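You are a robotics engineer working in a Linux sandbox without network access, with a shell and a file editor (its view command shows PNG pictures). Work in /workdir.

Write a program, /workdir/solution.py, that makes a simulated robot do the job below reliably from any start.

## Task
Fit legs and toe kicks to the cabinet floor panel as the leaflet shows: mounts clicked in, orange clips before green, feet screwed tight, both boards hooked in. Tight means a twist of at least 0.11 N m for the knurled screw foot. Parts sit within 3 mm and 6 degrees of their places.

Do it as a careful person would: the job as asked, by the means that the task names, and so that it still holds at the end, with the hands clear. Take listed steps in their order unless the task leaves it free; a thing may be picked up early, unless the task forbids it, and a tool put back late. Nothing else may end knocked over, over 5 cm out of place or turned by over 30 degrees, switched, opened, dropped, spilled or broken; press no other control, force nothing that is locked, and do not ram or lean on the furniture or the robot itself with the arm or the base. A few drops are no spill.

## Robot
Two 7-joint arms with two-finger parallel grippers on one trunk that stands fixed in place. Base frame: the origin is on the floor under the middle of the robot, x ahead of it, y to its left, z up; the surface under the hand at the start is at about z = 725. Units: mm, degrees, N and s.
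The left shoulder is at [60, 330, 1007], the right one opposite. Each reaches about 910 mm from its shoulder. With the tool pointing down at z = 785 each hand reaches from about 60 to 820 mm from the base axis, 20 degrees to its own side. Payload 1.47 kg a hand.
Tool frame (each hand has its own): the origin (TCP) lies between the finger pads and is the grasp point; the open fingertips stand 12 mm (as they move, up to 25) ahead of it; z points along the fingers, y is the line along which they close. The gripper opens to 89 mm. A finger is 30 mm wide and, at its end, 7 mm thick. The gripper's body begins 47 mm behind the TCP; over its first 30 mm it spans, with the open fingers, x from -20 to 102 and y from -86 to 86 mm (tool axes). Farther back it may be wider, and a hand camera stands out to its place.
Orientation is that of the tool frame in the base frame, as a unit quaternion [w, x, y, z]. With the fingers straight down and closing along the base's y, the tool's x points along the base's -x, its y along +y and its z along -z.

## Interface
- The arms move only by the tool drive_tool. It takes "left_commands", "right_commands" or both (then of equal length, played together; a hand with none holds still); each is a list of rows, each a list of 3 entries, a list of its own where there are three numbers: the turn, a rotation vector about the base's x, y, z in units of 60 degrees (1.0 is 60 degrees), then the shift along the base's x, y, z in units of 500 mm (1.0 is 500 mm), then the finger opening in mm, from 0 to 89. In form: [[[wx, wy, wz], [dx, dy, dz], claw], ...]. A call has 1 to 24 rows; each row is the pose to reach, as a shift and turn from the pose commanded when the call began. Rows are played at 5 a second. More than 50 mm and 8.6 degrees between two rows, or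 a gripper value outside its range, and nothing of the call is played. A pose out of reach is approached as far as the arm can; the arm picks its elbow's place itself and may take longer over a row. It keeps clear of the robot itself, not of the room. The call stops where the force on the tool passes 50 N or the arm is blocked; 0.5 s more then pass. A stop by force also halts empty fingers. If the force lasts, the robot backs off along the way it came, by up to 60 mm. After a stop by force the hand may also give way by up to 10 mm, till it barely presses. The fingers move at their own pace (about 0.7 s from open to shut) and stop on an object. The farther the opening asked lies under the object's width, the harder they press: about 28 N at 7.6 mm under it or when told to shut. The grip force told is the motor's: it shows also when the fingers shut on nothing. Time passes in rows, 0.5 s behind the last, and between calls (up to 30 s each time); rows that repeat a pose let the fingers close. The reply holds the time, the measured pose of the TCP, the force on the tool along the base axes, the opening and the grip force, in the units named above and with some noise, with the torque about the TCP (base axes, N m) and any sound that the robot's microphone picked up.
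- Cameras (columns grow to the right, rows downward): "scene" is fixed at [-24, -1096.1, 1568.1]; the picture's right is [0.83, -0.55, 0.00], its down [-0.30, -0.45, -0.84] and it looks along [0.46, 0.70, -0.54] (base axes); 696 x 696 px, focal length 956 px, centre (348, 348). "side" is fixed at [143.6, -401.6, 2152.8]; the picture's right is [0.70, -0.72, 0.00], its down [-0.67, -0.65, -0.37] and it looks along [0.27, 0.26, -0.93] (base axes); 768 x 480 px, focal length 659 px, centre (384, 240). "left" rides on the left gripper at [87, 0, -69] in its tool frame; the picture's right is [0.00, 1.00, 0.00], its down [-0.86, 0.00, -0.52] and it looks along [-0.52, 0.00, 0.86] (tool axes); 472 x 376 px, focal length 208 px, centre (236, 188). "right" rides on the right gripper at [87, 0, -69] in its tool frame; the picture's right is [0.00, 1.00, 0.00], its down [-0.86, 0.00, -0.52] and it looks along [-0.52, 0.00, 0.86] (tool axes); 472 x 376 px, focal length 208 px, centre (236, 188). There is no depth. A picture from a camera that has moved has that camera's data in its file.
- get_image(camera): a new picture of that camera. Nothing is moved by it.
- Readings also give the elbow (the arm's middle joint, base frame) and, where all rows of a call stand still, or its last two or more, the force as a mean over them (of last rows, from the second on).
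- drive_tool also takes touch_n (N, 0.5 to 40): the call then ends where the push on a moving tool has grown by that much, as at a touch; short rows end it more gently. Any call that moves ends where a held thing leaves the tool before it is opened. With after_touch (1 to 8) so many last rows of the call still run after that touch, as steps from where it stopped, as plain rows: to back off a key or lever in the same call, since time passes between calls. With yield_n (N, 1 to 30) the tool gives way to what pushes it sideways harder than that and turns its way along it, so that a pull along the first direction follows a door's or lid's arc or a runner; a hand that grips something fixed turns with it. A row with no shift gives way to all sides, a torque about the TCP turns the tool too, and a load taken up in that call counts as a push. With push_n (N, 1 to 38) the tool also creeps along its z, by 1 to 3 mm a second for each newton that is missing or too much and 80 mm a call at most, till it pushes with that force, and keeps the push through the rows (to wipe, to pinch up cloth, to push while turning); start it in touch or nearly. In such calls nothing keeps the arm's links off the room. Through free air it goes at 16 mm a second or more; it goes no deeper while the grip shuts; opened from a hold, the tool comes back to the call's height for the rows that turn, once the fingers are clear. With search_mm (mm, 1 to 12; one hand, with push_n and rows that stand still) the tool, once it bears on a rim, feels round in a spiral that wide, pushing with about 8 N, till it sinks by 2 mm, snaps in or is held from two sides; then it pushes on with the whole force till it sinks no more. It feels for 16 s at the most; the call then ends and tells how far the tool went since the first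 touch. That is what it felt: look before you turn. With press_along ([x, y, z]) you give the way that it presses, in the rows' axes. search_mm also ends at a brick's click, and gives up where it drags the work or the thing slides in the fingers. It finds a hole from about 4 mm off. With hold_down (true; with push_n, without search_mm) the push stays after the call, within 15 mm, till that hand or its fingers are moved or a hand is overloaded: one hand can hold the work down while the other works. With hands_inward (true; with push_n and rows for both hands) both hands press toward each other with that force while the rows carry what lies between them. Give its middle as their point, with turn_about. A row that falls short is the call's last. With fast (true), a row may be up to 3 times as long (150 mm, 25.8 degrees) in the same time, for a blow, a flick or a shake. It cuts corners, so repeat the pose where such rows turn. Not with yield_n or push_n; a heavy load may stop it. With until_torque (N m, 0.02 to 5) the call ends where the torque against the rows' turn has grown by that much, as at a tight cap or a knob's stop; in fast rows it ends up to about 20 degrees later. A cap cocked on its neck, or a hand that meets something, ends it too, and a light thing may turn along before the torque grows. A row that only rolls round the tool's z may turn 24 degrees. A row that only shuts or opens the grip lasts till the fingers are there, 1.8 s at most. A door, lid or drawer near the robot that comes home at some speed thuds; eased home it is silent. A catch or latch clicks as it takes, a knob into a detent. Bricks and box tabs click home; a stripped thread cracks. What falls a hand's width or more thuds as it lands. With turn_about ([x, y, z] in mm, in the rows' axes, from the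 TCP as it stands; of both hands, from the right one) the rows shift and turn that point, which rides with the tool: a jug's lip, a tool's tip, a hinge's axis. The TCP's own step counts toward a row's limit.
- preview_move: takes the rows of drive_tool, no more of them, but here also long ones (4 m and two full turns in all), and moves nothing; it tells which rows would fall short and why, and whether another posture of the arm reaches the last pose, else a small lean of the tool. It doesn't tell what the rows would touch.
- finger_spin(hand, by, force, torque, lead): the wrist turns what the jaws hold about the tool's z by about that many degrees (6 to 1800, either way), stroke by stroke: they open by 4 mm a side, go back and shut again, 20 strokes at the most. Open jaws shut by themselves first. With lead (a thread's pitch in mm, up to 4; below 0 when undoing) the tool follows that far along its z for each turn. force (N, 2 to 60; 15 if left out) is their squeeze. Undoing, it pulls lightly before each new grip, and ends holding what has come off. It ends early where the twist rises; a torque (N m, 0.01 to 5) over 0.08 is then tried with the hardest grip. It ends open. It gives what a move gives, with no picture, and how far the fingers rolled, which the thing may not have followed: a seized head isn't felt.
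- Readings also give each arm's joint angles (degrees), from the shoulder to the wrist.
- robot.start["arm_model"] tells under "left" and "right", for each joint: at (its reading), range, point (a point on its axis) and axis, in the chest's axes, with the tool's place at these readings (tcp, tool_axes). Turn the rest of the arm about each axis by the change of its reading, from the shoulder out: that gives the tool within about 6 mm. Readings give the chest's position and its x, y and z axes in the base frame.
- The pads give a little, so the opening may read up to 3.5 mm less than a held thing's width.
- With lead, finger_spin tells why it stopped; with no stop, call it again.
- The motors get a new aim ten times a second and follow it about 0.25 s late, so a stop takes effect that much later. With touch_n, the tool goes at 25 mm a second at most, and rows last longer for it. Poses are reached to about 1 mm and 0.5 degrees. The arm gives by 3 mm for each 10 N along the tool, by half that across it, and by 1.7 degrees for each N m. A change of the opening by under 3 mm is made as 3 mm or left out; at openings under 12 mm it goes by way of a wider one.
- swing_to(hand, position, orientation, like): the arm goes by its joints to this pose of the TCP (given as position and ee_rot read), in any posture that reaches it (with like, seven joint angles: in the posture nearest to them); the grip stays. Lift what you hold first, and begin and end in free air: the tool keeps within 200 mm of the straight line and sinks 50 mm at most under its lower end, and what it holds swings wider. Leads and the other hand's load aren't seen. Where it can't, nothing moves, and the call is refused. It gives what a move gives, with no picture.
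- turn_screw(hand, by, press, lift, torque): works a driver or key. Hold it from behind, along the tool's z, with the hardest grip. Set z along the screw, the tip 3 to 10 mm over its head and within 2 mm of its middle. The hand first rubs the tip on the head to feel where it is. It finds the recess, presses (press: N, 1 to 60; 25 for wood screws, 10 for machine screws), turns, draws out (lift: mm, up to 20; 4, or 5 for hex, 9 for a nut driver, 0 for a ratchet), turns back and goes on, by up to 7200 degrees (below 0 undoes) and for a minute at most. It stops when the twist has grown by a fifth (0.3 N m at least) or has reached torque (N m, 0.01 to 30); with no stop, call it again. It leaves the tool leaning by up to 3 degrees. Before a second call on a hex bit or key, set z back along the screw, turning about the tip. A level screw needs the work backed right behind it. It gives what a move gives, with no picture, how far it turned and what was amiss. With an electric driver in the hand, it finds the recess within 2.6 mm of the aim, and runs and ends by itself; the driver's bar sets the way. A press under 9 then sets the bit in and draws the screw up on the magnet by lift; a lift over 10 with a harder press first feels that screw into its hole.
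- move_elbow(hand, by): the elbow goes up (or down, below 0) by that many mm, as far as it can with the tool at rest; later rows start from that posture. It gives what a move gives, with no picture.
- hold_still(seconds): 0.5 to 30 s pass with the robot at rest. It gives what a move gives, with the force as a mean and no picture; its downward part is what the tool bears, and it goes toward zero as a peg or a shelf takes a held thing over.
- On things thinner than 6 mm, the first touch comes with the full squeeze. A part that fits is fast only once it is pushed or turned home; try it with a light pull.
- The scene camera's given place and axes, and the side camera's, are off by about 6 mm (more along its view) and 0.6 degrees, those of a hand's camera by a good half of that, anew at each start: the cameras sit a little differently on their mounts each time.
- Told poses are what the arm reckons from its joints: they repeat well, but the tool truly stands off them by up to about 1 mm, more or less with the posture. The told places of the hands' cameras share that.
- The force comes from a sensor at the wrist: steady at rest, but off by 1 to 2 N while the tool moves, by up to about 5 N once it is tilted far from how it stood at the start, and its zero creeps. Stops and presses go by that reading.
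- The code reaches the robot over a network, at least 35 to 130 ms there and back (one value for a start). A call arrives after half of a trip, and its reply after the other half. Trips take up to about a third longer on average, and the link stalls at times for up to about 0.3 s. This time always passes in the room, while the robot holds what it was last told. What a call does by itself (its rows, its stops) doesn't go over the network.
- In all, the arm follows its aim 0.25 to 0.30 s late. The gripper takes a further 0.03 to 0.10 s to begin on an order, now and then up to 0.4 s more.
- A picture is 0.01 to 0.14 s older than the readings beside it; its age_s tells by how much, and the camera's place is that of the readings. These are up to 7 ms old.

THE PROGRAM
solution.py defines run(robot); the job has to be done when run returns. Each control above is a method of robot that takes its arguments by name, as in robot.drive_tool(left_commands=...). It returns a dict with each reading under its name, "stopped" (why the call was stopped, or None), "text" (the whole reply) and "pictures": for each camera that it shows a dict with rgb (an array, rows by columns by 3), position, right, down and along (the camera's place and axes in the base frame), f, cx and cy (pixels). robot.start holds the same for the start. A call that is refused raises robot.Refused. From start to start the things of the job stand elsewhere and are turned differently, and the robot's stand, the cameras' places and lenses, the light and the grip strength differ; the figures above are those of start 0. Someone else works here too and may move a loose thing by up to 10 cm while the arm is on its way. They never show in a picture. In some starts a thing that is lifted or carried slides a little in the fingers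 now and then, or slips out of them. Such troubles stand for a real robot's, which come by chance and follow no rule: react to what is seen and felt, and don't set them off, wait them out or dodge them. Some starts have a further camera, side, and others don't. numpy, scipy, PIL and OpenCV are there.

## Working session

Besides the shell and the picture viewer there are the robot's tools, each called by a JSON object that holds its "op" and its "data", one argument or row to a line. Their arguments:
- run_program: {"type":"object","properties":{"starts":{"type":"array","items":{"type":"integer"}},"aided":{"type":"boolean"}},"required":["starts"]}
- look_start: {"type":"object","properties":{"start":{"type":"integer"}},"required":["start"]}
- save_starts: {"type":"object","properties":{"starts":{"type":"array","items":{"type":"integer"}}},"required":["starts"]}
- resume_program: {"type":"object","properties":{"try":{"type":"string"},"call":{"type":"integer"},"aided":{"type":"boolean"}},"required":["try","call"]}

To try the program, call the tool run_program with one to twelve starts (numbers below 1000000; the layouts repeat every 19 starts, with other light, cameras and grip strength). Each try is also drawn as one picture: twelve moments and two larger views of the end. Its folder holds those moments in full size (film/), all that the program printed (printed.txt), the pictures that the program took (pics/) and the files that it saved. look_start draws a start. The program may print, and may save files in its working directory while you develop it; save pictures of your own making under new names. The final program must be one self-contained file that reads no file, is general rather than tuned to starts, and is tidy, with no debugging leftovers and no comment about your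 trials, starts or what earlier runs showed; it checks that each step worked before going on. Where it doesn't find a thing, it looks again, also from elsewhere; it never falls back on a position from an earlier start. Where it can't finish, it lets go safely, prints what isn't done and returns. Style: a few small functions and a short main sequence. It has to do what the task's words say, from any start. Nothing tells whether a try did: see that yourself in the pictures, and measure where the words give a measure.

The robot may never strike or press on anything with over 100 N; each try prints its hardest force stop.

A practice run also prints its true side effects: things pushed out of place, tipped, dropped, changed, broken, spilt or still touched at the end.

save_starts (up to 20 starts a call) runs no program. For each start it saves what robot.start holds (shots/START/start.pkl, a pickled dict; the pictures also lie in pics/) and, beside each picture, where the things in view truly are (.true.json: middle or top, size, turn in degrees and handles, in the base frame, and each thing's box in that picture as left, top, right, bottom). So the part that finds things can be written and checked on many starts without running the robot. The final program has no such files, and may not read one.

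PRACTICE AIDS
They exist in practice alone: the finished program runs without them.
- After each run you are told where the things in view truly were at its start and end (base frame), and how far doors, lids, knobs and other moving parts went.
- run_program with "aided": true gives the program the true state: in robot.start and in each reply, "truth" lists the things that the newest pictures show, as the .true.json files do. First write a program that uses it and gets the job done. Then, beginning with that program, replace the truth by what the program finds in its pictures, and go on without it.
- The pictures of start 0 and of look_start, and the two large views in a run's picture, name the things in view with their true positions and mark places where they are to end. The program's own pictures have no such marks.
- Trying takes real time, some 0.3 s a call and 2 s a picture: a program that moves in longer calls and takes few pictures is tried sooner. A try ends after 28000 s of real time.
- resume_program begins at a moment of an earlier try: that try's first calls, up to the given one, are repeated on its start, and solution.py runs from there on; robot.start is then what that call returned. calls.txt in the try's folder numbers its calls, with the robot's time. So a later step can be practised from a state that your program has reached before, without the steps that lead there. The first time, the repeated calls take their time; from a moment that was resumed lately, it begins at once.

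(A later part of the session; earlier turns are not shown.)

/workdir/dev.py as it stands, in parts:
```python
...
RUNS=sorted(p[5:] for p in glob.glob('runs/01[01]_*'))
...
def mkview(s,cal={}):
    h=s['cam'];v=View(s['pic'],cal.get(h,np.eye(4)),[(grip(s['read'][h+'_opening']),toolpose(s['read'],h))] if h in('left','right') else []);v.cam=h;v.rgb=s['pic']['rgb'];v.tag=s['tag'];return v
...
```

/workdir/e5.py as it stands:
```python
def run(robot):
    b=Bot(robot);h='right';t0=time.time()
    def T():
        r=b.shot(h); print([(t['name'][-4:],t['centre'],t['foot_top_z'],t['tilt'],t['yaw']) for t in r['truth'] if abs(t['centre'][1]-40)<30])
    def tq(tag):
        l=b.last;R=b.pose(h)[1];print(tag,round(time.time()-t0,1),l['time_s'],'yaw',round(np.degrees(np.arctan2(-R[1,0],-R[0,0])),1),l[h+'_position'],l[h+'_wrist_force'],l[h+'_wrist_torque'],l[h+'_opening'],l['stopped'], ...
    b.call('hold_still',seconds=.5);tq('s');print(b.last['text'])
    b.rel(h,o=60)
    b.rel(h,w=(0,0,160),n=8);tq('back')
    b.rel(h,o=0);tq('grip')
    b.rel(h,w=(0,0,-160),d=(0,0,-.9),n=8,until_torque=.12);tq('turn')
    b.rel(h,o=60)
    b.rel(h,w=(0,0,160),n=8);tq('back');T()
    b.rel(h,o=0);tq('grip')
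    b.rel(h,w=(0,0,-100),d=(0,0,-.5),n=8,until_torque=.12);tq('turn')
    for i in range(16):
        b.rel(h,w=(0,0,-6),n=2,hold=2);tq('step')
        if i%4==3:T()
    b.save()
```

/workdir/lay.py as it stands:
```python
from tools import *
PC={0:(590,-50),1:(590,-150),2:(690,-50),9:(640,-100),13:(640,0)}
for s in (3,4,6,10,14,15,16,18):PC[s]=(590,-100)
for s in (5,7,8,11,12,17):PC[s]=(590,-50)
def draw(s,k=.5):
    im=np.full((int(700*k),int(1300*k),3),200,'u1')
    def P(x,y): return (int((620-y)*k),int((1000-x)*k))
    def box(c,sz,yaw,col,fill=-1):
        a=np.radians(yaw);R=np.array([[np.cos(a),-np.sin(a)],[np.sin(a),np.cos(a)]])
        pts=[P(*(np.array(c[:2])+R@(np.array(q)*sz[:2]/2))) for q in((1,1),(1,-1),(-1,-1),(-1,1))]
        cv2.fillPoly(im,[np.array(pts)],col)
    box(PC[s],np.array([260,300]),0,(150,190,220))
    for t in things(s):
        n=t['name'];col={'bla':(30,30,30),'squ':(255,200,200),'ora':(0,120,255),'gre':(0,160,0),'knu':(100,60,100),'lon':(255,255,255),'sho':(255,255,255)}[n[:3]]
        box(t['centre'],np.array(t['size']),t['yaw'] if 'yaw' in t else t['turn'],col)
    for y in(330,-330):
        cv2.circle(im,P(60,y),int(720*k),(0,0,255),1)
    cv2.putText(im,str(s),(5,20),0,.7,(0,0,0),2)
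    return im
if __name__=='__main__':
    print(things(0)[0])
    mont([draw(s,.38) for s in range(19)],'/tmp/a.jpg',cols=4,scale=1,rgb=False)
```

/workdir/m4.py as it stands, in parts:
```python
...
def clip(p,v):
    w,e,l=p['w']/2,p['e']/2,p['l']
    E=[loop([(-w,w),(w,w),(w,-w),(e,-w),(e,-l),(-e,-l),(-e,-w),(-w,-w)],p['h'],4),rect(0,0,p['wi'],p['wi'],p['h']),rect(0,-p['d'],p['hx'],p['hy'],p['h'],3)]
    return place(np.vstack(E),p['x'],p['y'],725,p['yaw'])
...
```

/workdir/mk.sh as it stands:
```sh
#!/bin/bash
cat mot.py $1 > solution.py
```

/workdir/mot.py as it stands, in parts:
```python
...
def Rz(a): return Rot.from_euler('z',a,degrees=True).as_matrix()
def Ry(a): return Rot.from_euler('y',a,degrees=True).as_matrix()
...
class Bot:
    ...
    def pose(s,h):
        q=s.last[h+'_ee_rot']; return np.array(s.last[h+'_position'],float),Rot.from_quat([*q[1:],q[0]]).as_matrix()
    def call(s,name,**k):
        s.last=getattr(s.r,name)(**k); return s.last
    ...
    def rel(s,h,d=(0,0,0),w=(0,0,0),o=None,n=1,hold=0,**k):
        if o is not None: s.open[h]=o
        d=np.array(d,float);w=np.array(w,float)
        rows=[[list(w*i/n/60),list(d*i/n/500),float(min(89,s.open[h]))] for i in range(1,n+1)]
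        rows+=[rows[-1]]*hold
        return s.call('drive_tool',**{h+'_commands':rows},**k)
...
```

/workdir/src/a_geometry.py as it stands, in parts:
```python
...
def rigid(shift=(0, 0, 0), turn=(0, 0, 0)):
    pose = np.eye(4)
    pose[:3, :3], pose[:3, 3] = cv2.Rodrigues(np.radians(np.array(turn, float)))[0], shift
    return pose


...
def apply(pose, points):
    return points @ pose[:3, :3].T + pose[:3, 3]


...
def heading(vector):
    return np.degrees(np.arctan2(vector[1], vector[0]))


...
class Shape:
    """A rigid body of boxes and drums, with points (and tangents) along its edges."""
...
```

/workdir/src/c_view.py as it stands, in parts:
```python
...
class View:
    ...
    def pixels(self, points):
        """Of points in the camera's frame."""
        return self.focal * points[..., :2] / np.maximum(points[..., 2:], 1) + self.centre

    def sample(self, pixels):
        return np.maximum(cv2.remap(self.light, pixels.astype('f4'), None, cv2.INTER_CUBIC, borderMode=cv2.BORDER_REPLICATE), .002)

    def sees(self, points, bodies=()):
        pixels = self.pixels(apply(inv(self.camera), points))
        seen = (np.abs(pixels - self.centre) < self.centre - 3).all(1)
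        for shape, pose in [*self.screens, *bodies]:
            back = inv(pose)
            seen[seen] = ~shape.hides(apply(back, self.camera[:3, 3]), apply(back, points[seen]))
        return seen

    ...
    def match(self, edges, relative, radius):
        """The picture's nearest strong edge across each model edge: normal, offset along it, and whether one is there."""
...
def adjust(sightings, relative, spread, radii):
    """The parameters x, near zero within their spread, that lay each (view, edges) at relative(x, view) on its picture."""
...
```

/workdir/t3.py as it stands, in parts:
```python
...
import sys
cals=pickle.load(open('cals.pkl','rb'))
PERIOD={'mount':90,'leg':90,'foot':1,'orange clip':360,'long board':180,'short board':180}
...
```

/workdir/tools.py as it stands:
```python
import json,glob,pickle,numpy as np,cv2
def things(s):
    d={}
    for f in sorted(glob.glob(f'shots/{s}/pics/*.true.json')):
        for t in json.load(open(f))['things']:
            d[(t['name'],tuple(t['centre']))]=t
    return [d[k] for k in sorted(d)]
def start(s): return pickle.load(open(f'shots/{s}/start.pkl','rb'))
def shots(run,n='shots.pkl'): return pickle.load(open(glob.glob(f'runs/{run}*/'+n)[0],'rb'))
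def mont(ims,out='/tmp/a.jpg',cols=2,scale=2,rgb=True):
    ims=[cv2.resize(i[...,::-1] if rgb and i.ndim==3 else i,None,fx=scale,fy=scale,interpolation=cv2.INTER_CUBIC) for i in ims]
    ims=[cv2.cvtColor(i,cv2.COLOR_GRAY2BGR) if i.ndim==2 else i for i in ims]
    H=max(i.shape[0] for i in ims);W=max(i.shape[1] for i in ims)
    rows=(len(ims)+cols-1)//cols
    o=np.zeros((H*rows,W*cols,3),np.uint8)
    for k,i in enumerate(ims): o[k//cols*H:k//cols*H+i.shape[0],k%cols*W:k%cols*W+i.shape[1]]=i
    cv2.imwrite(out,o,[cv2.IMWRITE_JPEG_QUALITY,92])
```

```bash
cd /workdir; head -c 3500 runs/012_start27/printed.txt; echo; sed -n 5,28p runs/012_start26/printed.txt
```

```text
swing t 3.8 p [450.2, 449.2, 999.6] F [-0.1, -0.2, -0.3] T [0.03, -0.02, 0.0] o 88.8 0.0 q [-21.4, -23.7, 2.0, 139.1, 7.4, 50.5, -23.5] stop  {}
swing t 6.9 p [449.9, -450.0, 999.9] F [0.2, 0.0, 0.3] T [-0.01, 0.06, 0.02] o 88.8 0.0 q [-21.1, -23.6, 1.5, 138.9, 7.5, 50.7, -23.5] stop  {}
{'stopped': None, 'text': 'left hand would fall short: row 2, 3 (row 2: the arm is stretched; short by 217.0 mm and 0.0 degrees; another posture of the arm reaches the last pose)', 'left hand would fall short': 'row 2, 3 (row 2: the arm is stretched; short by 217.0 mm and 0.0 degrees; another posture of the arm reaches the last pose)', 'pictures': {}}
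{'stopped': None, 'text': 'every row is in reach', 'every row is in reach': '', 'pictures': {}}
arrive t 9.7 [1.  0.6 0.4] [0.   0.23 0.23] [0.4, -0.1, 0.1]
still t 10.7 [0.1 1.1 0.2] [-0.11  0.11  0.11] [0.2, -0.1, -0.1]
still t 12.3 [0.2 1.  0.2] [-0.11  0.11  0.11] [0.1, -0.1, 0.0]
again t 13.1 [ 0.3 -0.5  0.2] [-0.11  0.11  0.11] [0.1, -0.1, -0.1]
again t 13.9 [-0.2 -0.3 -0.1] [ 0.23 -0.23 -0.46] [-0.4, -0.2, -0.1]
[0.5, 0, 0] t 14.7 [0.  0.4 0.4] [-0.11  0.11  0.11] [0.2, -0.1, -0.1]
[0, 0.5, 0] t 15.5 [-0.1 -0.2  0.3] [-0.11  0.11  0.11] [0.0, 0.2, -0.1]
[-1, 0, 0] t 16.3 [-0.2  0.4 -0.2] [ 0.23 -0.23  0.11] [0.0, -0.2, 0.0]
[0, -1, 0] t 17.1 [ 0.1  0.  -0.1] [-0.11  0.11  0.  ] [-0.1, -0.1, 0.0]
[0.3, 0.3, 0] t 17.8 [-0.3 -0.3 -0.3] [-0.11  0.11  0.11] [0.2, 0.0, 0.0]
[2, -1, 0] t 18.6 [ 0.1 -0.5 -0.1] [ 0.23 -0.23 -0.46] [0.0, 0.1, 0.0]
down-4 t 19.4 [0.  1.1 0.4] [-0.11  0.11  0.11] [0.2, 0.1, 0.1]
down-4 t 20.2 [-0.6 -0.3  0. ] [-0.11  0.11  0.11] [0.3, 0.0, 0.2]
down-10 t 21.2 [ 0.8  0.1 -0.6] [-0.11  0.11  0.11] [-0.1, 0.0, 0.1]
down-20 t 22.6 [-0.5 -0.6  0.4] [ 0.23 -0.34  0.  ] [0.1, 0.0, 0.4]
still t 23.6 [-0.5 -0.6  0.7] [ 0.23 -0.34  0.  ] [0.2, -0.1, 0.3]
peck3 t 24.4 [ 0.2  0.  -0.5] [-0.11  0.11  0.  ] [0.1, -0.2, -0.1]
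peck-3 t 25.2 [0.2 0.  0.4] [-0.11  0.11  0.  ] [0.0, 0.1, 0.1]
peck3 t 26.0 [-0.2 -0.1  0.4] [ 0.34 -0.23  0.  ] [0.0, 0.0, 0.1]
peck-3 t 26.8 [ 0.5  0.1 -0.5] [-0.11  0.11  0.  ] [0.1, -0.1, 0.2]
slow-20 t 29.4 [-0.6  0.2 -0.2] [0.   0.11 0.  ] [0.0, 0.1, 0.2]
up t 30.2 [ 0.4 -0.2 -0.4] [-0.11  0.11  0.  ] [0.0, 0.1, -0.3]
plain-20 t 31.8 [-0.3  1.   0.5] [0.   0.23 0.  ] [0.1, 0.1, -0.1]
arrive t 33.4 [ 0.5 -0.9  0.4] [-0.1  -0.06 -0.13] [0.2, -0.3, 0.4]
still t 34.5 [ 0.2 -0.5 -0.1] [-0.1  -0.29 -0.13] [0.0, 0.2, -0.4]
still t 36.0 [ 0.2 -0.5 -0.1] [-0.1  -0.29 -0.13] [0.0, 0.3, -0.3]
again t 36.8 [ 0.2 -0.5 -0.1] [-0.1  -0.29 -0.13] [0.0, 0.1, 0.0]
again t 37.6 [-0.3  0.   0. ] [ 0.24 -0.06 -0.08] [0.1, -0.2, 0.1]
[0.5, 0, 0] t 38.4 [0.1 0.2 0.1] [ 0.24  0.07 -0.08] [-0.2, -0.1, -0.2]
[0, 0.5, 0] t 39.2 [ 0.2 -0.2  0.4] [-0.06  0.41  0.45] [0.0, 0.1, 0.0]
[-1, 0, 0] t 40.0 [-0.4  0.2 -0.5] [-0.1  -0.29 -0.13] [0.3, 0.2, 0.1]
[0, -1, 0] t 40.8 [ 0.2 -0.1  0. ] [-0.1  -0.29 -0.13] [0.0, 0.4, -0.1]
[0.3, 0.3, 0] t 41.5 [ 0.1 -0.3 -0.1] [ 0.01  0.41 -0.11] [0.1, -0.1, -0.3]
[2, -1, 0] t 42.3 [-0.5  0.7  0.6] [ 0.24  0.05 -0.08] [0.1, 0.1, -0.4]
down-4 t 43.1 [ 0.2 -0.4 -0.2] [-0.04 -0.29  0.34] [-0.2, -0.2, 0.1]
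down-4 t 43.9 [ 0.5 -0.3 -0.5] [-0.34  0.07 -0.04] [-0.1, 0.1, 0.0]
down-10 t 45.0 [-0.3  0.7  0.1] [ 0.24 -0.06 -0.08] [-0.3, -0.2, -0.1]
down-20 t 46.4 [ 0.3 -0.5  0. ] [ 0.24 -0.06 -0.08] [0.1, -0.1, 0.1]
still t 47.5 [ 0.2 -0.5  0.3] [ 0.24 -0.06 -0.08] [0.1, 0.0, 0.1]
peck3 t 48.3 [-0.6  0.6  0. ] [-0.34  0.05 -0.04] [-0.1, 0.2, -0.1]
peck-3 t 49.1 [ 0.2 -0
arrive t 9.7 [-0.3 -0.2  0.7] [-0.11 -0.23  0.23] [0.3, 0.5, -0.2]
still t 10.8 [-0.5  0.5 -0.6] [-0.11 -0.11  0.11] [-0.2, 0.1, -0.1]
still t 12.4 [-0.6  0.5 -0.6] [-0.11 -0.11  0.11] [-0.2, 0.0, -0.3]
again t 13.2 [ 0.5 -0.3  0.8] [-0.11 -0.11  0.11] [-0.2, 0.0, -0.4]
again t 14.1 [ 0.  -0.3 -0.7] [ 0.34  0.34 -0.34] [0.0, 0.1, -0.4]
[0.5, 0, 0] t 14.9 [-0.5 -0.3  0.6] [-0.11 -0.11  0.11] [0.3, 0.0, -0.4]
[0, 0.5, 0] t 15.7 [0.6 0.3 0.6] [-0.11 -0.11  0.11] [0.1, 0.2, -0.1]
[-1, 0, 0] t 16.6 [ 0.1 -0.2 -0.6] [-0.11  0.    0.11] [0.0, 0.0, -0.1]
[0, -1, 0] t 17.4 [-0.7  0.2 -0.7] [-0.11  0.    0.11] [0.2, 0.2, -0.1]
[0.3, 0.3, 0] t 18.2 [0.2 0.5 1. ] [ 0.34  0.34 -0.46] [-0.1, 0.0, -0.5]
[2, -1, 0] t 19.1 [-0.1 -0.3 -0.2] [-0.11  0.    0.11] [-0.2, -0.1, -0.3]
down-4 t 19.9 [-0.1 -0.4 -0.7] [0. 0. 0.] [0.2, -0.2, -0.2]
down-4 t 20.8 [0.5 0.5 0.1] [0.   0.   0.11] [0.2, -0.5, -0.3]
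down-10 t 21.8 [-0.1  0.   0.7] [0. 0. 0.] [0.2, 0.0, -0.1]
down-20 t 23.2 [-0.9 -0.2 -0.5] [-0.11  0.    0.11] [0.2, -0.2, -0.3]
still t 24.4 [-0.9 -0.2 -0.2] [-0.11  0.    0.  ] [0.1, -0.2, -0.2]
peck3 t 25.2 [ 0.7  0.  -0.4] [0. 0. 0.] [-0.2, -0.1, -0.1]
peck-3 t 26.0 [0.  0.4 0.6] [-0.11  0.    0.  ] [-0.1, 0.0, -0.1]
peck3 t 26.8 [ 0.   0.5 -0.2] [-0.11 -0.11  0.  ] [0.0, 0.4, -0.5]
peck-3 t 27.7 [-0.3 -1.1  0. ] [ 0.34 -0.34  0.11] [0.1, -0.4, -0.3]
slow-20 t 30.5 [ 0.5  0.  -0.5] [0.   0.11 0.11] [-0.2, -0.2, -0.4]
up t 31.4 [-0.1  0.2  0.2] [ 0.    0.23 -0.46] [0.0, 0.2, -0.9]
plain-20 t 33.2 [-0.4  0.   0.5] [0.11 0.23 0.11] [0.1, -0.4, -0.3]
arrive t 34.8 [-0.1 -0.3 -0.3] [-0.1  -0.17 -0.13] [0.5, 0.0, -0.7]
```

```bash
cd /workdir && cat > e7.py <<'E'
def ori(psi,tilt): return Rz(psi)@Ry(-tilt)@np.diag([1.,-1,-1])
def quat(R): q=Rot.from_matrix(R).as_quat();return [q[3],*q[:3]]
def run(robot):
    b=Bot(robot);np.set_printoptions(suppress=True,linewidth=200);out=[]
    h='left'
    b.call('swing_to',hand=h,position=[550,200,950],orientation=quat(ori(30,0)),like=[0,0,0,115,0,60,0])
    b.call('hold_still',seconds=1);P,R=b.pose(h);C=np.zeros(3);W=np.zeros(3)
    def mv(d=(0,0,0),w=(0,0,0),**k):
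        nonlocal C,W
        b.rel(h,d,w,**k);C=C+d;W=W+w;p,Q=b.pose(h)
        out.append(f"{C.round(2)} {W.round(2)} | {(p-P).round(1)} {Rot.from_matrix(Q@R.T).as_rotvec(degrees=True).round(1)} {k or ''}")
    for i in range(10): mv((.2,0,0))
    for i in range(8): mv((-.2,0,0))
    for i in range(6): mv((0,.3,0))
    for i in range(6): mv(w=(0,.12,0))
    for i in range(2): mv((0,0,-3),touch_n=3)
    mv((0,0,-20),n=4,touch_n=3);mv((0,0,26));mv((0,0,-10),n=10);mv((0,0,-10),n=2);mv((0,0,20))
    for d in((.3,0,0),(.3,0,0),(0,-.3,0),(0,-.3,0),(-.45,.2,0)):
        mv(np.array(d)+(3,3,0));mv((-3,-3,0))
    open('out.txt','w').write('\n'.join(out))
E
./mk.sh e7.py
```

```text
(no output)
```

{"op": "run_program", "data": {
  "starts": [27]
}}

```text
start 27: the program ran to its end; ended at 44 s after 49 calls; force stops 0; side effects: none; picture: runs/013_start27/film.png
truly, at the start (base frame, mm): square cabinet leg middle [748.0, 163.0, 772.0], turned -24.0 degrees; square cabinet leg middle [764.0, 281.0, 772.0], turned 135.0 degrees; square cabinet leg middle [760.0, -39.0, 772.0], turned -175.0 degrees; square cabinet leg middle [759.0, 222.0, 772.0], turned 39.0 degrees; orange kick clip middle [633.0, -259.0, 732.0], turned -114.0 degrees; orange kick clip middle [447.0, -384.0, 732.0], turned -174.0 degrees; green kick clip middle [702.0, -405.0, 732.0], turned -114.0 degrees; green kick clip middle [737.0, -265.0, 732.0], turned 21.0 degrees; long toe kick middle [550.0, 365.0, 779.0], turned 175.0 degrees; short toe kick middle [650.0, -513.0, 775.0], turned 22.0 degrees; black leg mount middle [486.0, 171.0, 740.0], turned -20.0 degrees; knurled screw foot middle [542.0, -318.0, 743.0], turned -101.0 degrees; black leg mount middle [513.0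, 268.0, 740.0], turned -85.0 degrees; knurled screw foot middle [438.0, -295.0, 743.0], turned -13.0 degrees; black leg mount middle [600.0, 155.0, 740.0], turned 108.0 degrees; knurled screw foot middle [414.0, -179.0, 743.0], turned -115.0 degrees
truly, at the end (base frame, mm): square cabinet leg middle [748.0, 163.0, 772.0], turned -24.0 degrees; square cabinet leg middle [764.0, 281.0, 772.0], turned 135.0 degrees; square cabinet leg middle [760.0, -39.0, 772.0], turned -175.0 degrees; square cabinet leg middle [759.0, 222.0, 772.0], turned 39.0 degrees; orange kick clip middle [633.0, -259.0, 732.0], turned -114.0 degrees; orange kick clip middle [447.0, -384.0, 732.0], turned -174.0 degrees; green kick clip middle [702.0, -405.0, 732.0], turned -114.0 degrees; green kick clip middle [737.0, -265.0, 732.0], turned 21.0 degrees; long toe kick middle [550.0, 365.0, 779.0], turned 175.0 degrees; short toe kick middle [650.0, -513.0, 775.0], turned 22.0 degrees; black leg mount middle [486.0, 171.0, 740.0], turned -20.0 degrees; knurled screw foot middle [542.0, -318.0, 743.0], turned -101.0 degrees; black leg mount middle [513.0, 268.0, 740.0], turned -85.0 degrees; knurled screw foot middle [438.0, -295.0, 743.0], turned -13.0 degrees; black leg mount middle [600.0, 155.0, 740.0], turned 108.0 degrees; knurled screw foot middle [414.0, -179.0, 743.0], turned -115.0 degrees
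```

```bash
cd /workdir; cat runs/013_start27/out.txt
```

```text
[0.2 0.  0. ] [0. 0. 0.] | [0. 0. 0.] [0. 0. 0.] 
[0.4 0.  0. ] [0. 0. 0.] | [0. 0. 0.] [0. 0. 0.] 
[0.6 0.  0. ] [0. 0. 0.] | [0. 0. 0.] [0. 0. 0.] 
[0.8 0.  0. ] [0. 0. 0.] | [ 0.4 -0.7  0. ] [0. 0. 0.] 
[1. 0. 0.] [0. 0. 0.] | [ 0.4 -0.7  0. ] [0. 0. 0.] 
[1.2 0.  0. ] [0. 0. 0.] | [1.3 0.2 0. ] [0. 0. 0.] 
[1.4 0.  0. ] [0. 0. 0.] | [1.3 0.1 0.1] [0. 0. 0.] 
[1.6 0.  0. ] [0. 0. 0.] | [1.3 0.1 0.1] [0. 0. 0.] 
[1.8 0.  0. ] [0. 0. 0.] | [1.3 0.1 0.1] [0. 0. 0.] 
[2. 0. 0.] [0. 0. 0.] | [1.3 0.1 0.1] [0. 0. 0.] 
[1.8 0.  0. ] [0. 0. 0.] | [1.3 0.1 0.1] [0. 0. 0.] 
[1.6 0.  0. ] [0. 0. 0.] | [1.3 0.1 0.1] [0. 0. 0.] 
[1.4 0.  0. ] [0. 0. 0.] | [1.3 0.1 0.1] [0. 0. 0.] 
[1.2 0.  0. ] [0. 0. 0.] | [1.3 0.1 0.1] [0. 0. 0.] 
[1. 0. 0.] [0. 0. 0.] | [1.3 0.1 0.1] [0. 0. 0.] 
[0.8 0.  0. ] [0. 0. 0.] | [1.3 0.1 0.1] [0. 0. 0.] 
[0.6 0.  0. ] [0. 0. 0.] | [ 0.6 -0.9  0.2] [0. 0. 0.] 
[0.4 0.  0. ] [0. 0. 0.] | [ 0.6 -0.8  0.2] [0. 0. 0.] 
[0.4 0.3 0. ] [0. 0. 0.] | [-0.1  0.2  0. ] [0. 0. 0.] 
[0.4 0.6 0. ] [0. 0. 0.] | [-0.1  0.2  0. ] [0. 0. 0.] 
[0.4 0.9 0. ] [0. 0. 0.] | [0.7 0.9 0.2] [0.  0.  0.1] 
[0.4 1.2 0. ] [0. 0. 0.] | [0.6 0.8 0.2] [0. 0. 0.] 
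[0.4 1.5 0. ] [0. 0. 0.] | [-0.1  1.6  0.2] [0. 0. 0.] 
[0.4 1.8 0. ] [0. 0. 0.] | [-0.2  1.6  0.2] [0. 0. 0.] 
[0.4 1.8 0. ] [0.   0.12 0.  ] | [-0.2  1.5  0.2] [0. 0. 0.] 
[0.4 1.8 0. ] [0.   0.24 0.  ] | [-0.2  1.5  0.2] [0. 0. 0.] 
[0.4 1.8 0. ] [0.   0.36 0.  ] | [-0.1  1.4  0.1] [ 0.4  0.3 -0. ] 
[0.4 1.8 0. ] [0.   0.48 0.  ] | [-0.1  1.5  0.2] [ 0.3  0.3 -0. ] 
[0.4 1.8 0. ] [0.  0.6 0. ] | [0.  1.6 0.1] [-0.1  0.7 -0. ] 
[0.4 1.8 0. ] [0.   0.72 0.  ] | [0.  1.5 0.2] [-0.1  0.7 -0. ] 
[ 0.4  1.8 -3. ] [0.   0.72 0.  ] | [ 0.4  1.4 -3.1] [ 0.   0.7 -0. ] {'touch_n': 3}
[ 0.4  1.8 -6. ] [0.   0.72 0.  ] | [ 0.3  1.4 -5.2] [-0.1  0.7 -0. ] {'touch_n': 3}
[  0.4   1.8 -26. ] [0.   0.72 0.  ] | [  0.4   1.6 -25.7] [-0.1  0.7 -0. ] {'n': 4, 'touch_n': 3}
[0.4 1.8 0. ] [0.   0.72 0.  ] | [-0.6  1.8  0. ] [-0.1  0.7 -0. ] 
[  0.4   1.8 -10. ] [0.   0.72 0.  ] | [ 0.5  1.7 -9.6] [-0.1  0.7 -0. ] {'n': 10}
[  0.4   1.8 -20. ] [0.   0.72 0.  ] | [  0.3   1.4 -19.6] [-0.1  0.7 -0. ] {'n': 2}
[0.4 1.8 0. ] [0.   0.72 0.  ] | [-0.2  1.7  0.2] [-0.1  0.7 -0. ] 
[3.7 4.8 0. ] [0.   0.72 0.  ] | [4.1 4.8 0.6] [-0.1  0.7 -0. ] 
[0.7 1.8 0. ] [0.   0.72 0.  ] | [0.3 1.9 0.3] [-0.1  0.7 -0. ] 
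[4.  4.8 0. ] [0.   0.72 0.  ] | [3.4 4.8 0.5] [-0.1  0.7 -0. ] 
[1.  1.8 0. ] [0.   0.72 0.  ] | [1.1 1.4 0.4] [-0.1  0.7  0.1] 
[4.  4.5 0. ] [0.   0.72 0.  ] | [4.4 4.1 0.6] [-0.1  0.7 -0. ] 
[1.  1.5 0. ] [0.   0.72 0.  ] | [1.1 1.3 0.4] [-0.1  0.7 -0. ] 
[4.  4.2 0. ] [0.   0.72 0.  ] | [4.5 4.6 0.4] [-0.1  0.7 -0. ] 
[1.  1.2 0. ] [0.   0.72 0.  ] | [0.7 0.9 0.1] [-0.1  0.7 -0. ] 
[3.55 4.4  0.  ] [0.   0.72 0.  ] | [4.1 4.3 0.4] [-0.1  0.7 -0. ] 
[0.55 1.4  0.  ] [0.   0.72 0.  ] | [0.3 1.4 0. ] [-0.1  0.7 -0. ] 
```

```bash
cd /workdir && grep -n "until_torque" e5.py | head -5; cat > t4.py <<'E'
from dev import *
cals=pickle.load(open('cals.pkl','rb'))
def lean(x): return rigid((0,0,0),(0,30+x,0))
for r in RUNS:
    if r[-2:] in('27','32'):continue
    S=shots(r);cal,P=cals[r];P[2,3]=725
    V=[mkview(s,cal) for s in S if s['cam'] in('left','right') and s['tag']=='survey']
    best=[]
    E=Shape(box((0,.5),430,(0,300)),12).edges;E=E[E[:,0]<.1]
    for dx in(215,235):
      for dy in(-45,-20,5):
        for yaw in(-4,0,4):
            L=P@at(dx,dy,0,yaw);sg=[(v,E[v.sees(apply(L@lean(0),E[:,:3]))]) for v in V];sg=[s for s in sg if len(s[1])>5]
            rel=lambda x,v:inv(v.camera)@L@at(x[0],x[1],0,x[2])@lean(x[3])@np.diag([1,1+x[4],1,1])
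            x=adjust(sg,rel,[20,20,5,3,.02],(10,8,6,3,2));sup=[]
            for v,e in sg:
                n,o,f=v.match(e,rel(x,v),2);sup+=list(f&(np.abs((v.pixels(apply(rel(x,v),e[:,:3]))*n).sum(1)-o)<1))
            T=inv(P)@L@at(x[0],x[1],0,x[2]);best.append((np.mean(sup),T[0,3],T[1,3],heading(T[:,0]),30+x[3],430*(1+x[4])))
    best.sort(reverse=True);print(r,np.round(best[0],2),np.round([b[0] for b in best],1))
# ortho mosaics
def ortho(V,z,x0,x1,y0,y1,k):
    X,Y=np.meshgrid(np.arange(x1,x0,-k),np.arange(y1,y0,-k),indexing='ij');G=np.dstack([X,Y,X*0+z]);o=[]
    for v in V:
        im=v.sample(v.pixels(apply(inv(v.camera),G)))**.45*255;m=v.sees(G.reshape(-1,3)).reshape(X.shape);im[~m]=np.nan;o.append(im)
    return np.nan_to_num(np.nanmedian(o,0)).clip(0,255).astype('u1')
ims=[]
for r in('011_start23','011_start35'):
    S=shots(r);cal,P=cals[r];V=[mkview(s,cal) for s in S if s['cam'] in('left','right') and s['tag']=='survey']
    for z in(755,790):
        im=ortho(V,z,P[0,3]-250,P[0,3]+400,P[1,3]-650,P[1,3]+650,1.5)
        for y in range(-600,601,100): cv2.line(im,(int((650-y)/1.5),0),(int((650-y)/1.5),8),(255,0,0));cv2.putText(im,str(y),(int((650-y)/1.5),20),0,.35,(255,255,0))
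        ims.append(im)
mont(ims,scale=1)
E
python3 t4.py 2>/dev/null
```

```text
11:    b.rel(h,w=(0,0,-160),d=(0,0,-.9),n=8,until_torque=.12);tq('turn')
15:    b.rel(h,w=(0,0,-100),d=(0,0,-.5),n=8,until_torque=.12);tq('turn')
010_start1 [  0.86 213.45  -0.11  -0.28  29.74 420.76] [0.9 0.9 0.8 0.8 0.7 0.6 0.6 0.6 0.6 0.6 0.6 0.4 0.4 0.4 0.3 0.3 0.3 0.3]
010_start2 [  0.54 201.88   6.35  -7.65  33.29 423.21] [0.5 0.4 0.4 0.4 0.4 0.4 0.4 0.4 0.4 0.4 0.4 0.4 0.4 0.4 0.4 0.4 0.4 0.3]
010_start6 [  0.62 220.39 -33.11   4.22  28.76 421.62] [0.6 0.6 0.6 0.6 0.6 0.6 0.5 0.5 0.5 0.4 0.4 0.4 0.4 0.4 0.4 0.4 0.4 0.3]
010_start9 [  0.61 235.78 -45.96   4.26  27.22 418.08] [0.6 0.6 0.5 0.5 0.5 0.5 0.5 0.5 0.5 0.5 0.5 0.5 0.4 0.4 0.4 0.4 0.4 0.4]
011_start19 [  0.83 226.34 -25.08  -1.3   25.77 419.2 ] [0.8 0.8 0.8 0.8 0.8 0.8 0.8 0.8 0.8 0.7 0.7 0.7 0.7 0.7 0.7 0.7 0.7 0.5]
011_start22 [  0.76 223.76   8.12  -2.2   28.8  423.66] [0.8 0.8 0.8 0.8 0.8 0.8 0.7 0.6 0.6 0.6 0.5 0.5 0.5 0.5 0.5 0.5 0.5 0.5]
011_start23 [  0.73 225.79   8.43  -1.73  28.54 422.79] [0.7 0.7 0.7 0.7 0.7 0.7 0.7 0.6 0.6 0.6 0.6 0.6 0.6 0.6 0.6 0.6 0.5 0.5]
011_start24 [  0.81 222.78 -52.76  -2.81  29.13 435.14] [0.8 0.8 0.8 0.8 0.8 0.8 0.8 0.7 0.7 0.7 0.7 0.7 0.7 0.7 0.7 0.5 0.5 0.4]
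011_start26 [  0.93 219.61 -19.4   -5.17  29.36 421.31] [0.9 0.9 0.9 0.9 0.9 0.8 0.8 0.8 0.8 0.8 0.8 0.8 0.6 0.6 0.5 0.5 0.4 0.4]
011_start29 [  0.73 228.39 -37.14   1.32  28.3  423.02] [0.7 0.7 0.7 0.7 0.7 0.7 0.7 0.7 0.7 0.7 0.7 0.7 0.6 0.6 0.6 0.6 0.6 0.5]
011_start30 [  0.78 229.97 -51.63  -0.76  30.06 442.1 ] [0.8 0.8 0.8 0.8 0.7 0.7 0.7 0.7 0.7 0.7 0.7 0.7 0.6 0.6 0.6 0.5 0.4 0.4]
011_start31 [  0.85 224.13   5.62  -1.47  29.35 419.2 ] [0.9 0.9 0.8 0.8 0.8 0.8 0.7 0.7 0.7 0.7 0.7 0.6 0.6 0.6 0.6 0.5 0.5 0.4]
011_start33 [  0.86 228.21 -21.34  -1.69  28.29 420.96] [0.9 0.9 0.9 0.9 0.8 0.8 0.8 0.8 0.8 0.8 0.8 0.8 0.8 0.7 0.7 0.7 0.7 0.7]
011_start35 [  0.74 232.79 -19.66   2.96  27.97 411.74] [0.7 0.7 0.7 0.7 0.7 0.7 0.7 0.7 0.6 0.6 0.6 0.5 0.5 0.4 0.4 0.4 0.4 0.4]
```

View /tmp/a.jpg

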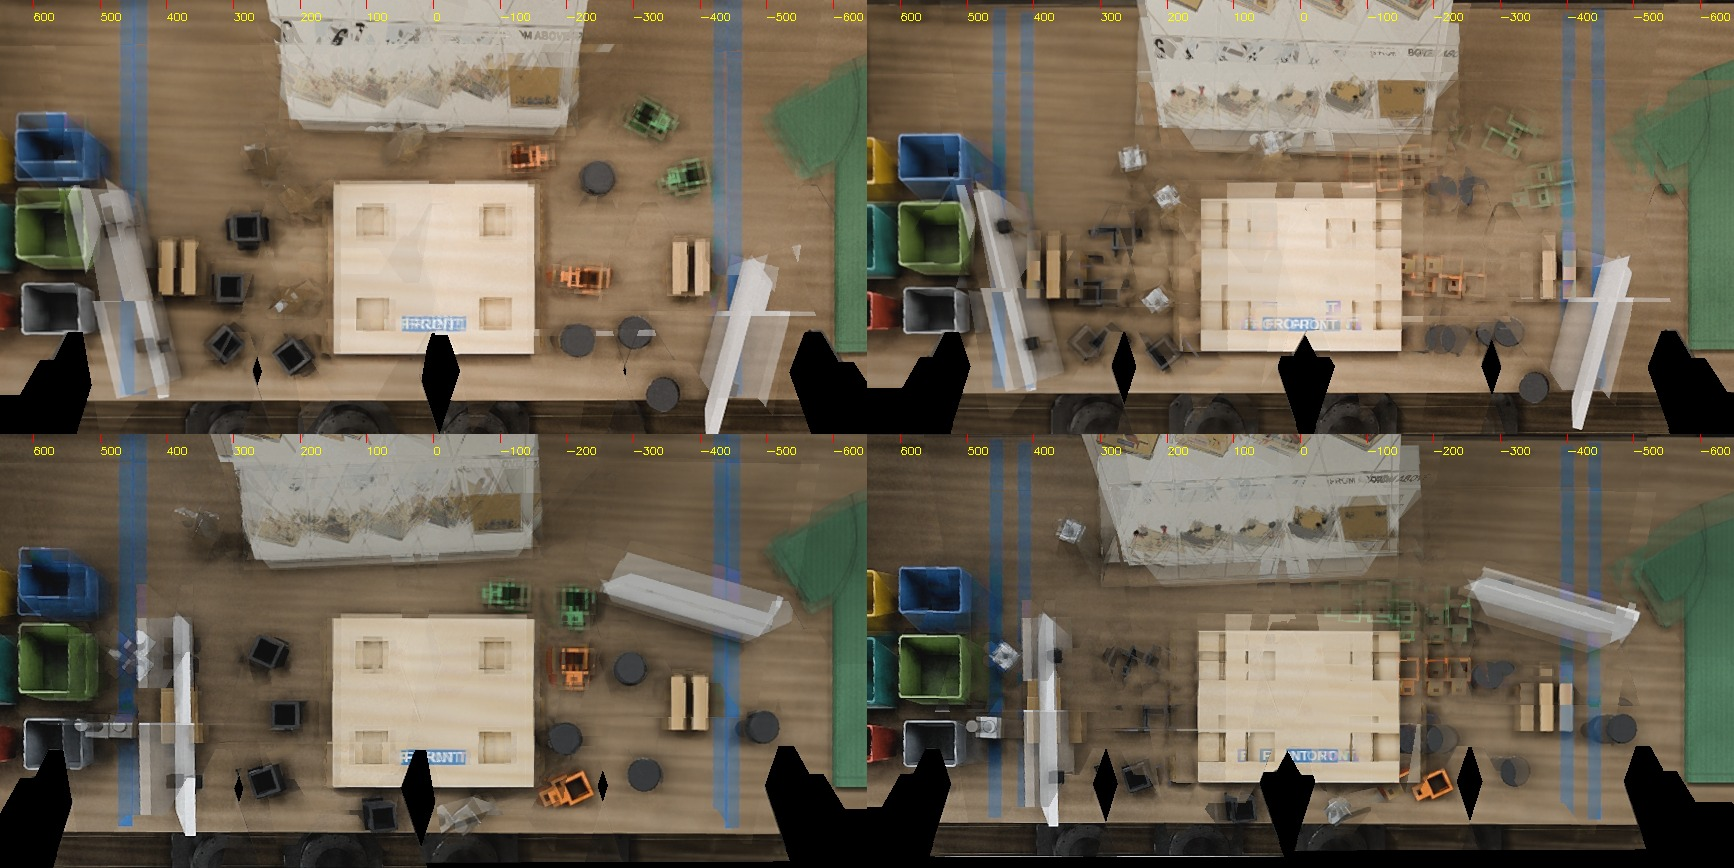

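```bash
cd /workdir; ls; wc -l src/*.py *.py; cat src/a_geometry.py src/b_shapes.py
```

```text
cal0.pkl
cal1.pkl
cals.pkl
dev.py
e1.py
e2.py
e3.py
e4.py
e5.py
e6.py
e7.py
fitx.py
lay.py
m1.py
m2.py
m3.py
m4.py
m5.py
mk.sh
mot.py
pics
runs
shots
solution.py
src
start0
t1.py
t2.py
t3.py
t4.py
tools.py
   98 src/a_geometry.py
   42 src/b_shapes.py
   82 src/c_view.py
   26 dev.py
   26 e1.py
   25 e2.py
   23 e3.py
   41 e4.py
   19 e5.py
   63 e6.py
   20 e7.py
   74 fitx.py
   22 lay.py
   17 m1.py
   13 m2.py
   28 m3.py
   27 m4.py
   48 m5.py
   41 mot.py
   61 solution.py
   19 t1.py
   22 t2.py
   34 t3.py
   33 t4.py
   17 tools.py
  921 total
"""Fits mounts, legs, clips, feet and toe kicks to the cabinet floor panel. Units: mm, degrees, N."""
import itertools
from dataclasses import dataclass, field

import cv2
import numpy as np
from numpy.linalg import inv, norm
from scipy.spatial.transform import Rotation


# ---------------------------------------------------------------- poses (4 x 4 matrices)

def rigid(shift=(0, 0, 0), turn=(0, 0, 0)):
    pose = np.eye(4)
    pose[:3, :3], pose[:3, 3] = cv2.Rodrigues(np.radians(np.array(turn, float)))[0], shift
    return pose


def at(x=0, y=0, z=0, yaw=0):
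    return rigid((x, y, z), (0, 0, yaw))


def apply(pose, points):
    return points @ pose[:3, :3].T + pose[:3, 3]


def turn_of(pose):
    return Rotation.from_matrix(pose[:3, :3]).as_rotvec(degrees=True)


def heading(vector):
    return np.degrees(np.arctan2(vector[1], vector[0]))


def wrap(angle, period=360):
    return (angle + period / 2) % period - period / 2


def apart(a, b):
    return norm(a[:2, 3] - b[:2, 3])


# ---------------------------------------------------------------- shapes

def box(x, y, z):
    """A solid row: middle, half size, 0. Each argument is a width about zero or a (low, high) pair."""
    low, high = np.array([(-s / 2, s / 2) if np.isscalar(s) else sorted(s) for s in (x, y, z)]).T
    return [[*(low + high) / 2, *(high - low) / 2, 0]]


def drum(radius, z, x=0, y=0):
    """A solid row like that of box(), for an upright cylinder."""
    return [[x, y, np.mean(z), radius, radius, (z[1] - z[0]) / 2, 1]]


def ring(outer, inner, z):
    return [row for s in (-.5, .5) for row in
            box((s * inner, s * outer), outer, z) + box(inner, (s * inner, s * outer), z)]


class Shape:
    """A rigid body of boxes and drums, with points (and tangents) along its edges."""

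    def __init__(self, solids, spacing=3.):
        self.solids = np.array(solids, float)
        self.middles, self.halves, self.round = self.solids[:, :3], self.solids[:, 3:6], self.solids[:, 6] > 0
        self.low, self.high = (self.middles - self.halves).min(0), (self.middles + self.halves).max(0)
        self.edges = np.vstack([self.solid_edges(row, spacing) for row in self.solids])

    def solid_edges(self, row, spacing):
        middle, half, rows = row[:3], row[3:6], []
        if row[6]:
            a = np.linspace(0, 2 * np.pi, int(2 * np.pi * half[0] / spacing) + 4, endpoint=False)
            out, tangent = np.c_[np.cos(a), np.sin(a), 0 * a], np.c_[-np.sin(a), np.cos(a), 0 * a]
            rows = [np.c_[middle + out * half[0] + [0, 0, s * half[2]], tangent, out] for s in (-1, 1)]
        else:
            for axis, s, t in itertools.product(range(3), (-1, 1), (-1, 1)):
                tangent, u, v = np.roll(np.eye(3), -axis, 0)
                count = int(round(2 * half[axis] / spacing))
                steps = ((np.arange(count) + .5) / max(count, 1) * 2 - 1)[:, None]
                rows.append(np.c_[middle + (s * u + t * v + steps * tangent) * half, np.tile([*tangent, *u], (count, 1))])
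        rows = np.vstack(rows)
        u, v = rows[:, 6:] * .1, np.cross(rows[:, 3:6], rows[:, 6:]) * .1
        filled = sum(self.contains(rows[:, :3] + s * u + t * v) for s in (-1, 1) for t in (-1, 1))
        return rows[filled == 1, :6]

    def contains(self, points):
        d = np.abs(points[:, None] - self.middles) / self.halves
        return ((d.max(2) < 1) & ~(self.round & (np.hypot(d[..., 0], d[..., 1]) > 1))).any(1)

    def hides(self, eye, points):
        """Which points lie behind this body for the eye; both in the body's frame."""
        start, ray = (eye - self.middles) / (self.halves - .2), (points - eye)[:, None] / (self.halves - .2) + 1e-9
        near, far = -start / ray - 1 / np.abs(ray), -start / ray + 1 / np.abs(ray)
        a, b = (ray[..., :2] ** 2).sum(2), (ray * start)[..., :2].sum(2)
        root = np.sqrt(np.maximum(b * b - a * ((start[:, :2] ** 2).sum(1) - 1), 0))
        near[:, self.round, 0], far[:, self.round, 0] = ((-b - root) / a)[:, self.round], ((root - b) / a)[:, self.round]
        return (np.maximum(near.max(2), 0) < np.minimum(far.min(2), 1)).any(1)


def panel_solids():
    solids = box(260, 300, (0, 12))
    for y in ((-150, -115.3), (-64.7, 64.7), (115.3, 150)):
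        solids += box(260, y, (12, 18))
    for x, y in itertools.product(((-130, -95.3), (-44.7, 44.7), (95.3, 130)), ((-115.3, -64.7), (64.7, 115.3))):
        solids += box(x, y, (12, 18))
    return solids + box((-96.7, -73), 89.6, (18, 18.2))


def board_solids(length, pins):
    return box(length, (-12, 0), (0, 100)) + [row for x in pins for row in
                                              box((x - 9, x + 9), (0, 16), (58, 72)) + drum(3, (27.5, 58), x, 10)]


def finger_reach(opening):
    """How far the fingertips stand ahead of the TCP."""
    return -29.9 + np.sqrt(55 ** 2 - (opening / 2 - 9) ** 2)


def gripper_solids(opening):
    tip, gap = finger_reach(opening), opening / 2
    solids = box(44, 100, (-77, -45)) + box(80, 124, (-150, -70))
    for s in (-1, 1):
        solids += (box(30, (s * gap, s * (gap + 8)), (tip - 18, tip)) + box(30, (s * gap, s * (gap + 14)), (tip - 38, tip - 18))
                   + box(32, (s * gap, s * (gap + 28)), (tip - 52, tip - 36)) + box(36, (s * gap, s * (gap + 42)), (-100, tip - 50)))
    return solids


CLIP = (ring(40, 30.6, (0, 14)) + box((20, 32.35), 24.4, (0, 14)) + box((39.65, 44.6), 24.4, (0, 14))
        + box((32.35, 39.65), (5.2, 12.2), (0, 14)) + box((32.35, 39.65), (-12.2, -5.2), (0, 14)))
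SHAPES = {
    'panel': Shape(panel_solids(), 8),
    'mount': Shape(box(50, 50, (0, 6)) + box(40, 40, (6, 8)) + ring(40, 30.8, (8, 30))),
    'leg': Shape(box(30, 30, (0, 75)) + drum(8, (75, 95))),
    'orange clip': Shape(CLIP, 2.5),
    'green clip': Shape(CLIP, 2.5),
    'foot': Shape(drum(14.2, (0, 23.5)) + drum(23.5, (23.5, 37))),
    'long board': Shape(board_solids(296, (-90, 90)), 5),
    'short board': Shape(board_solids(243, (-76.5, 63.5)), 5),
}
```

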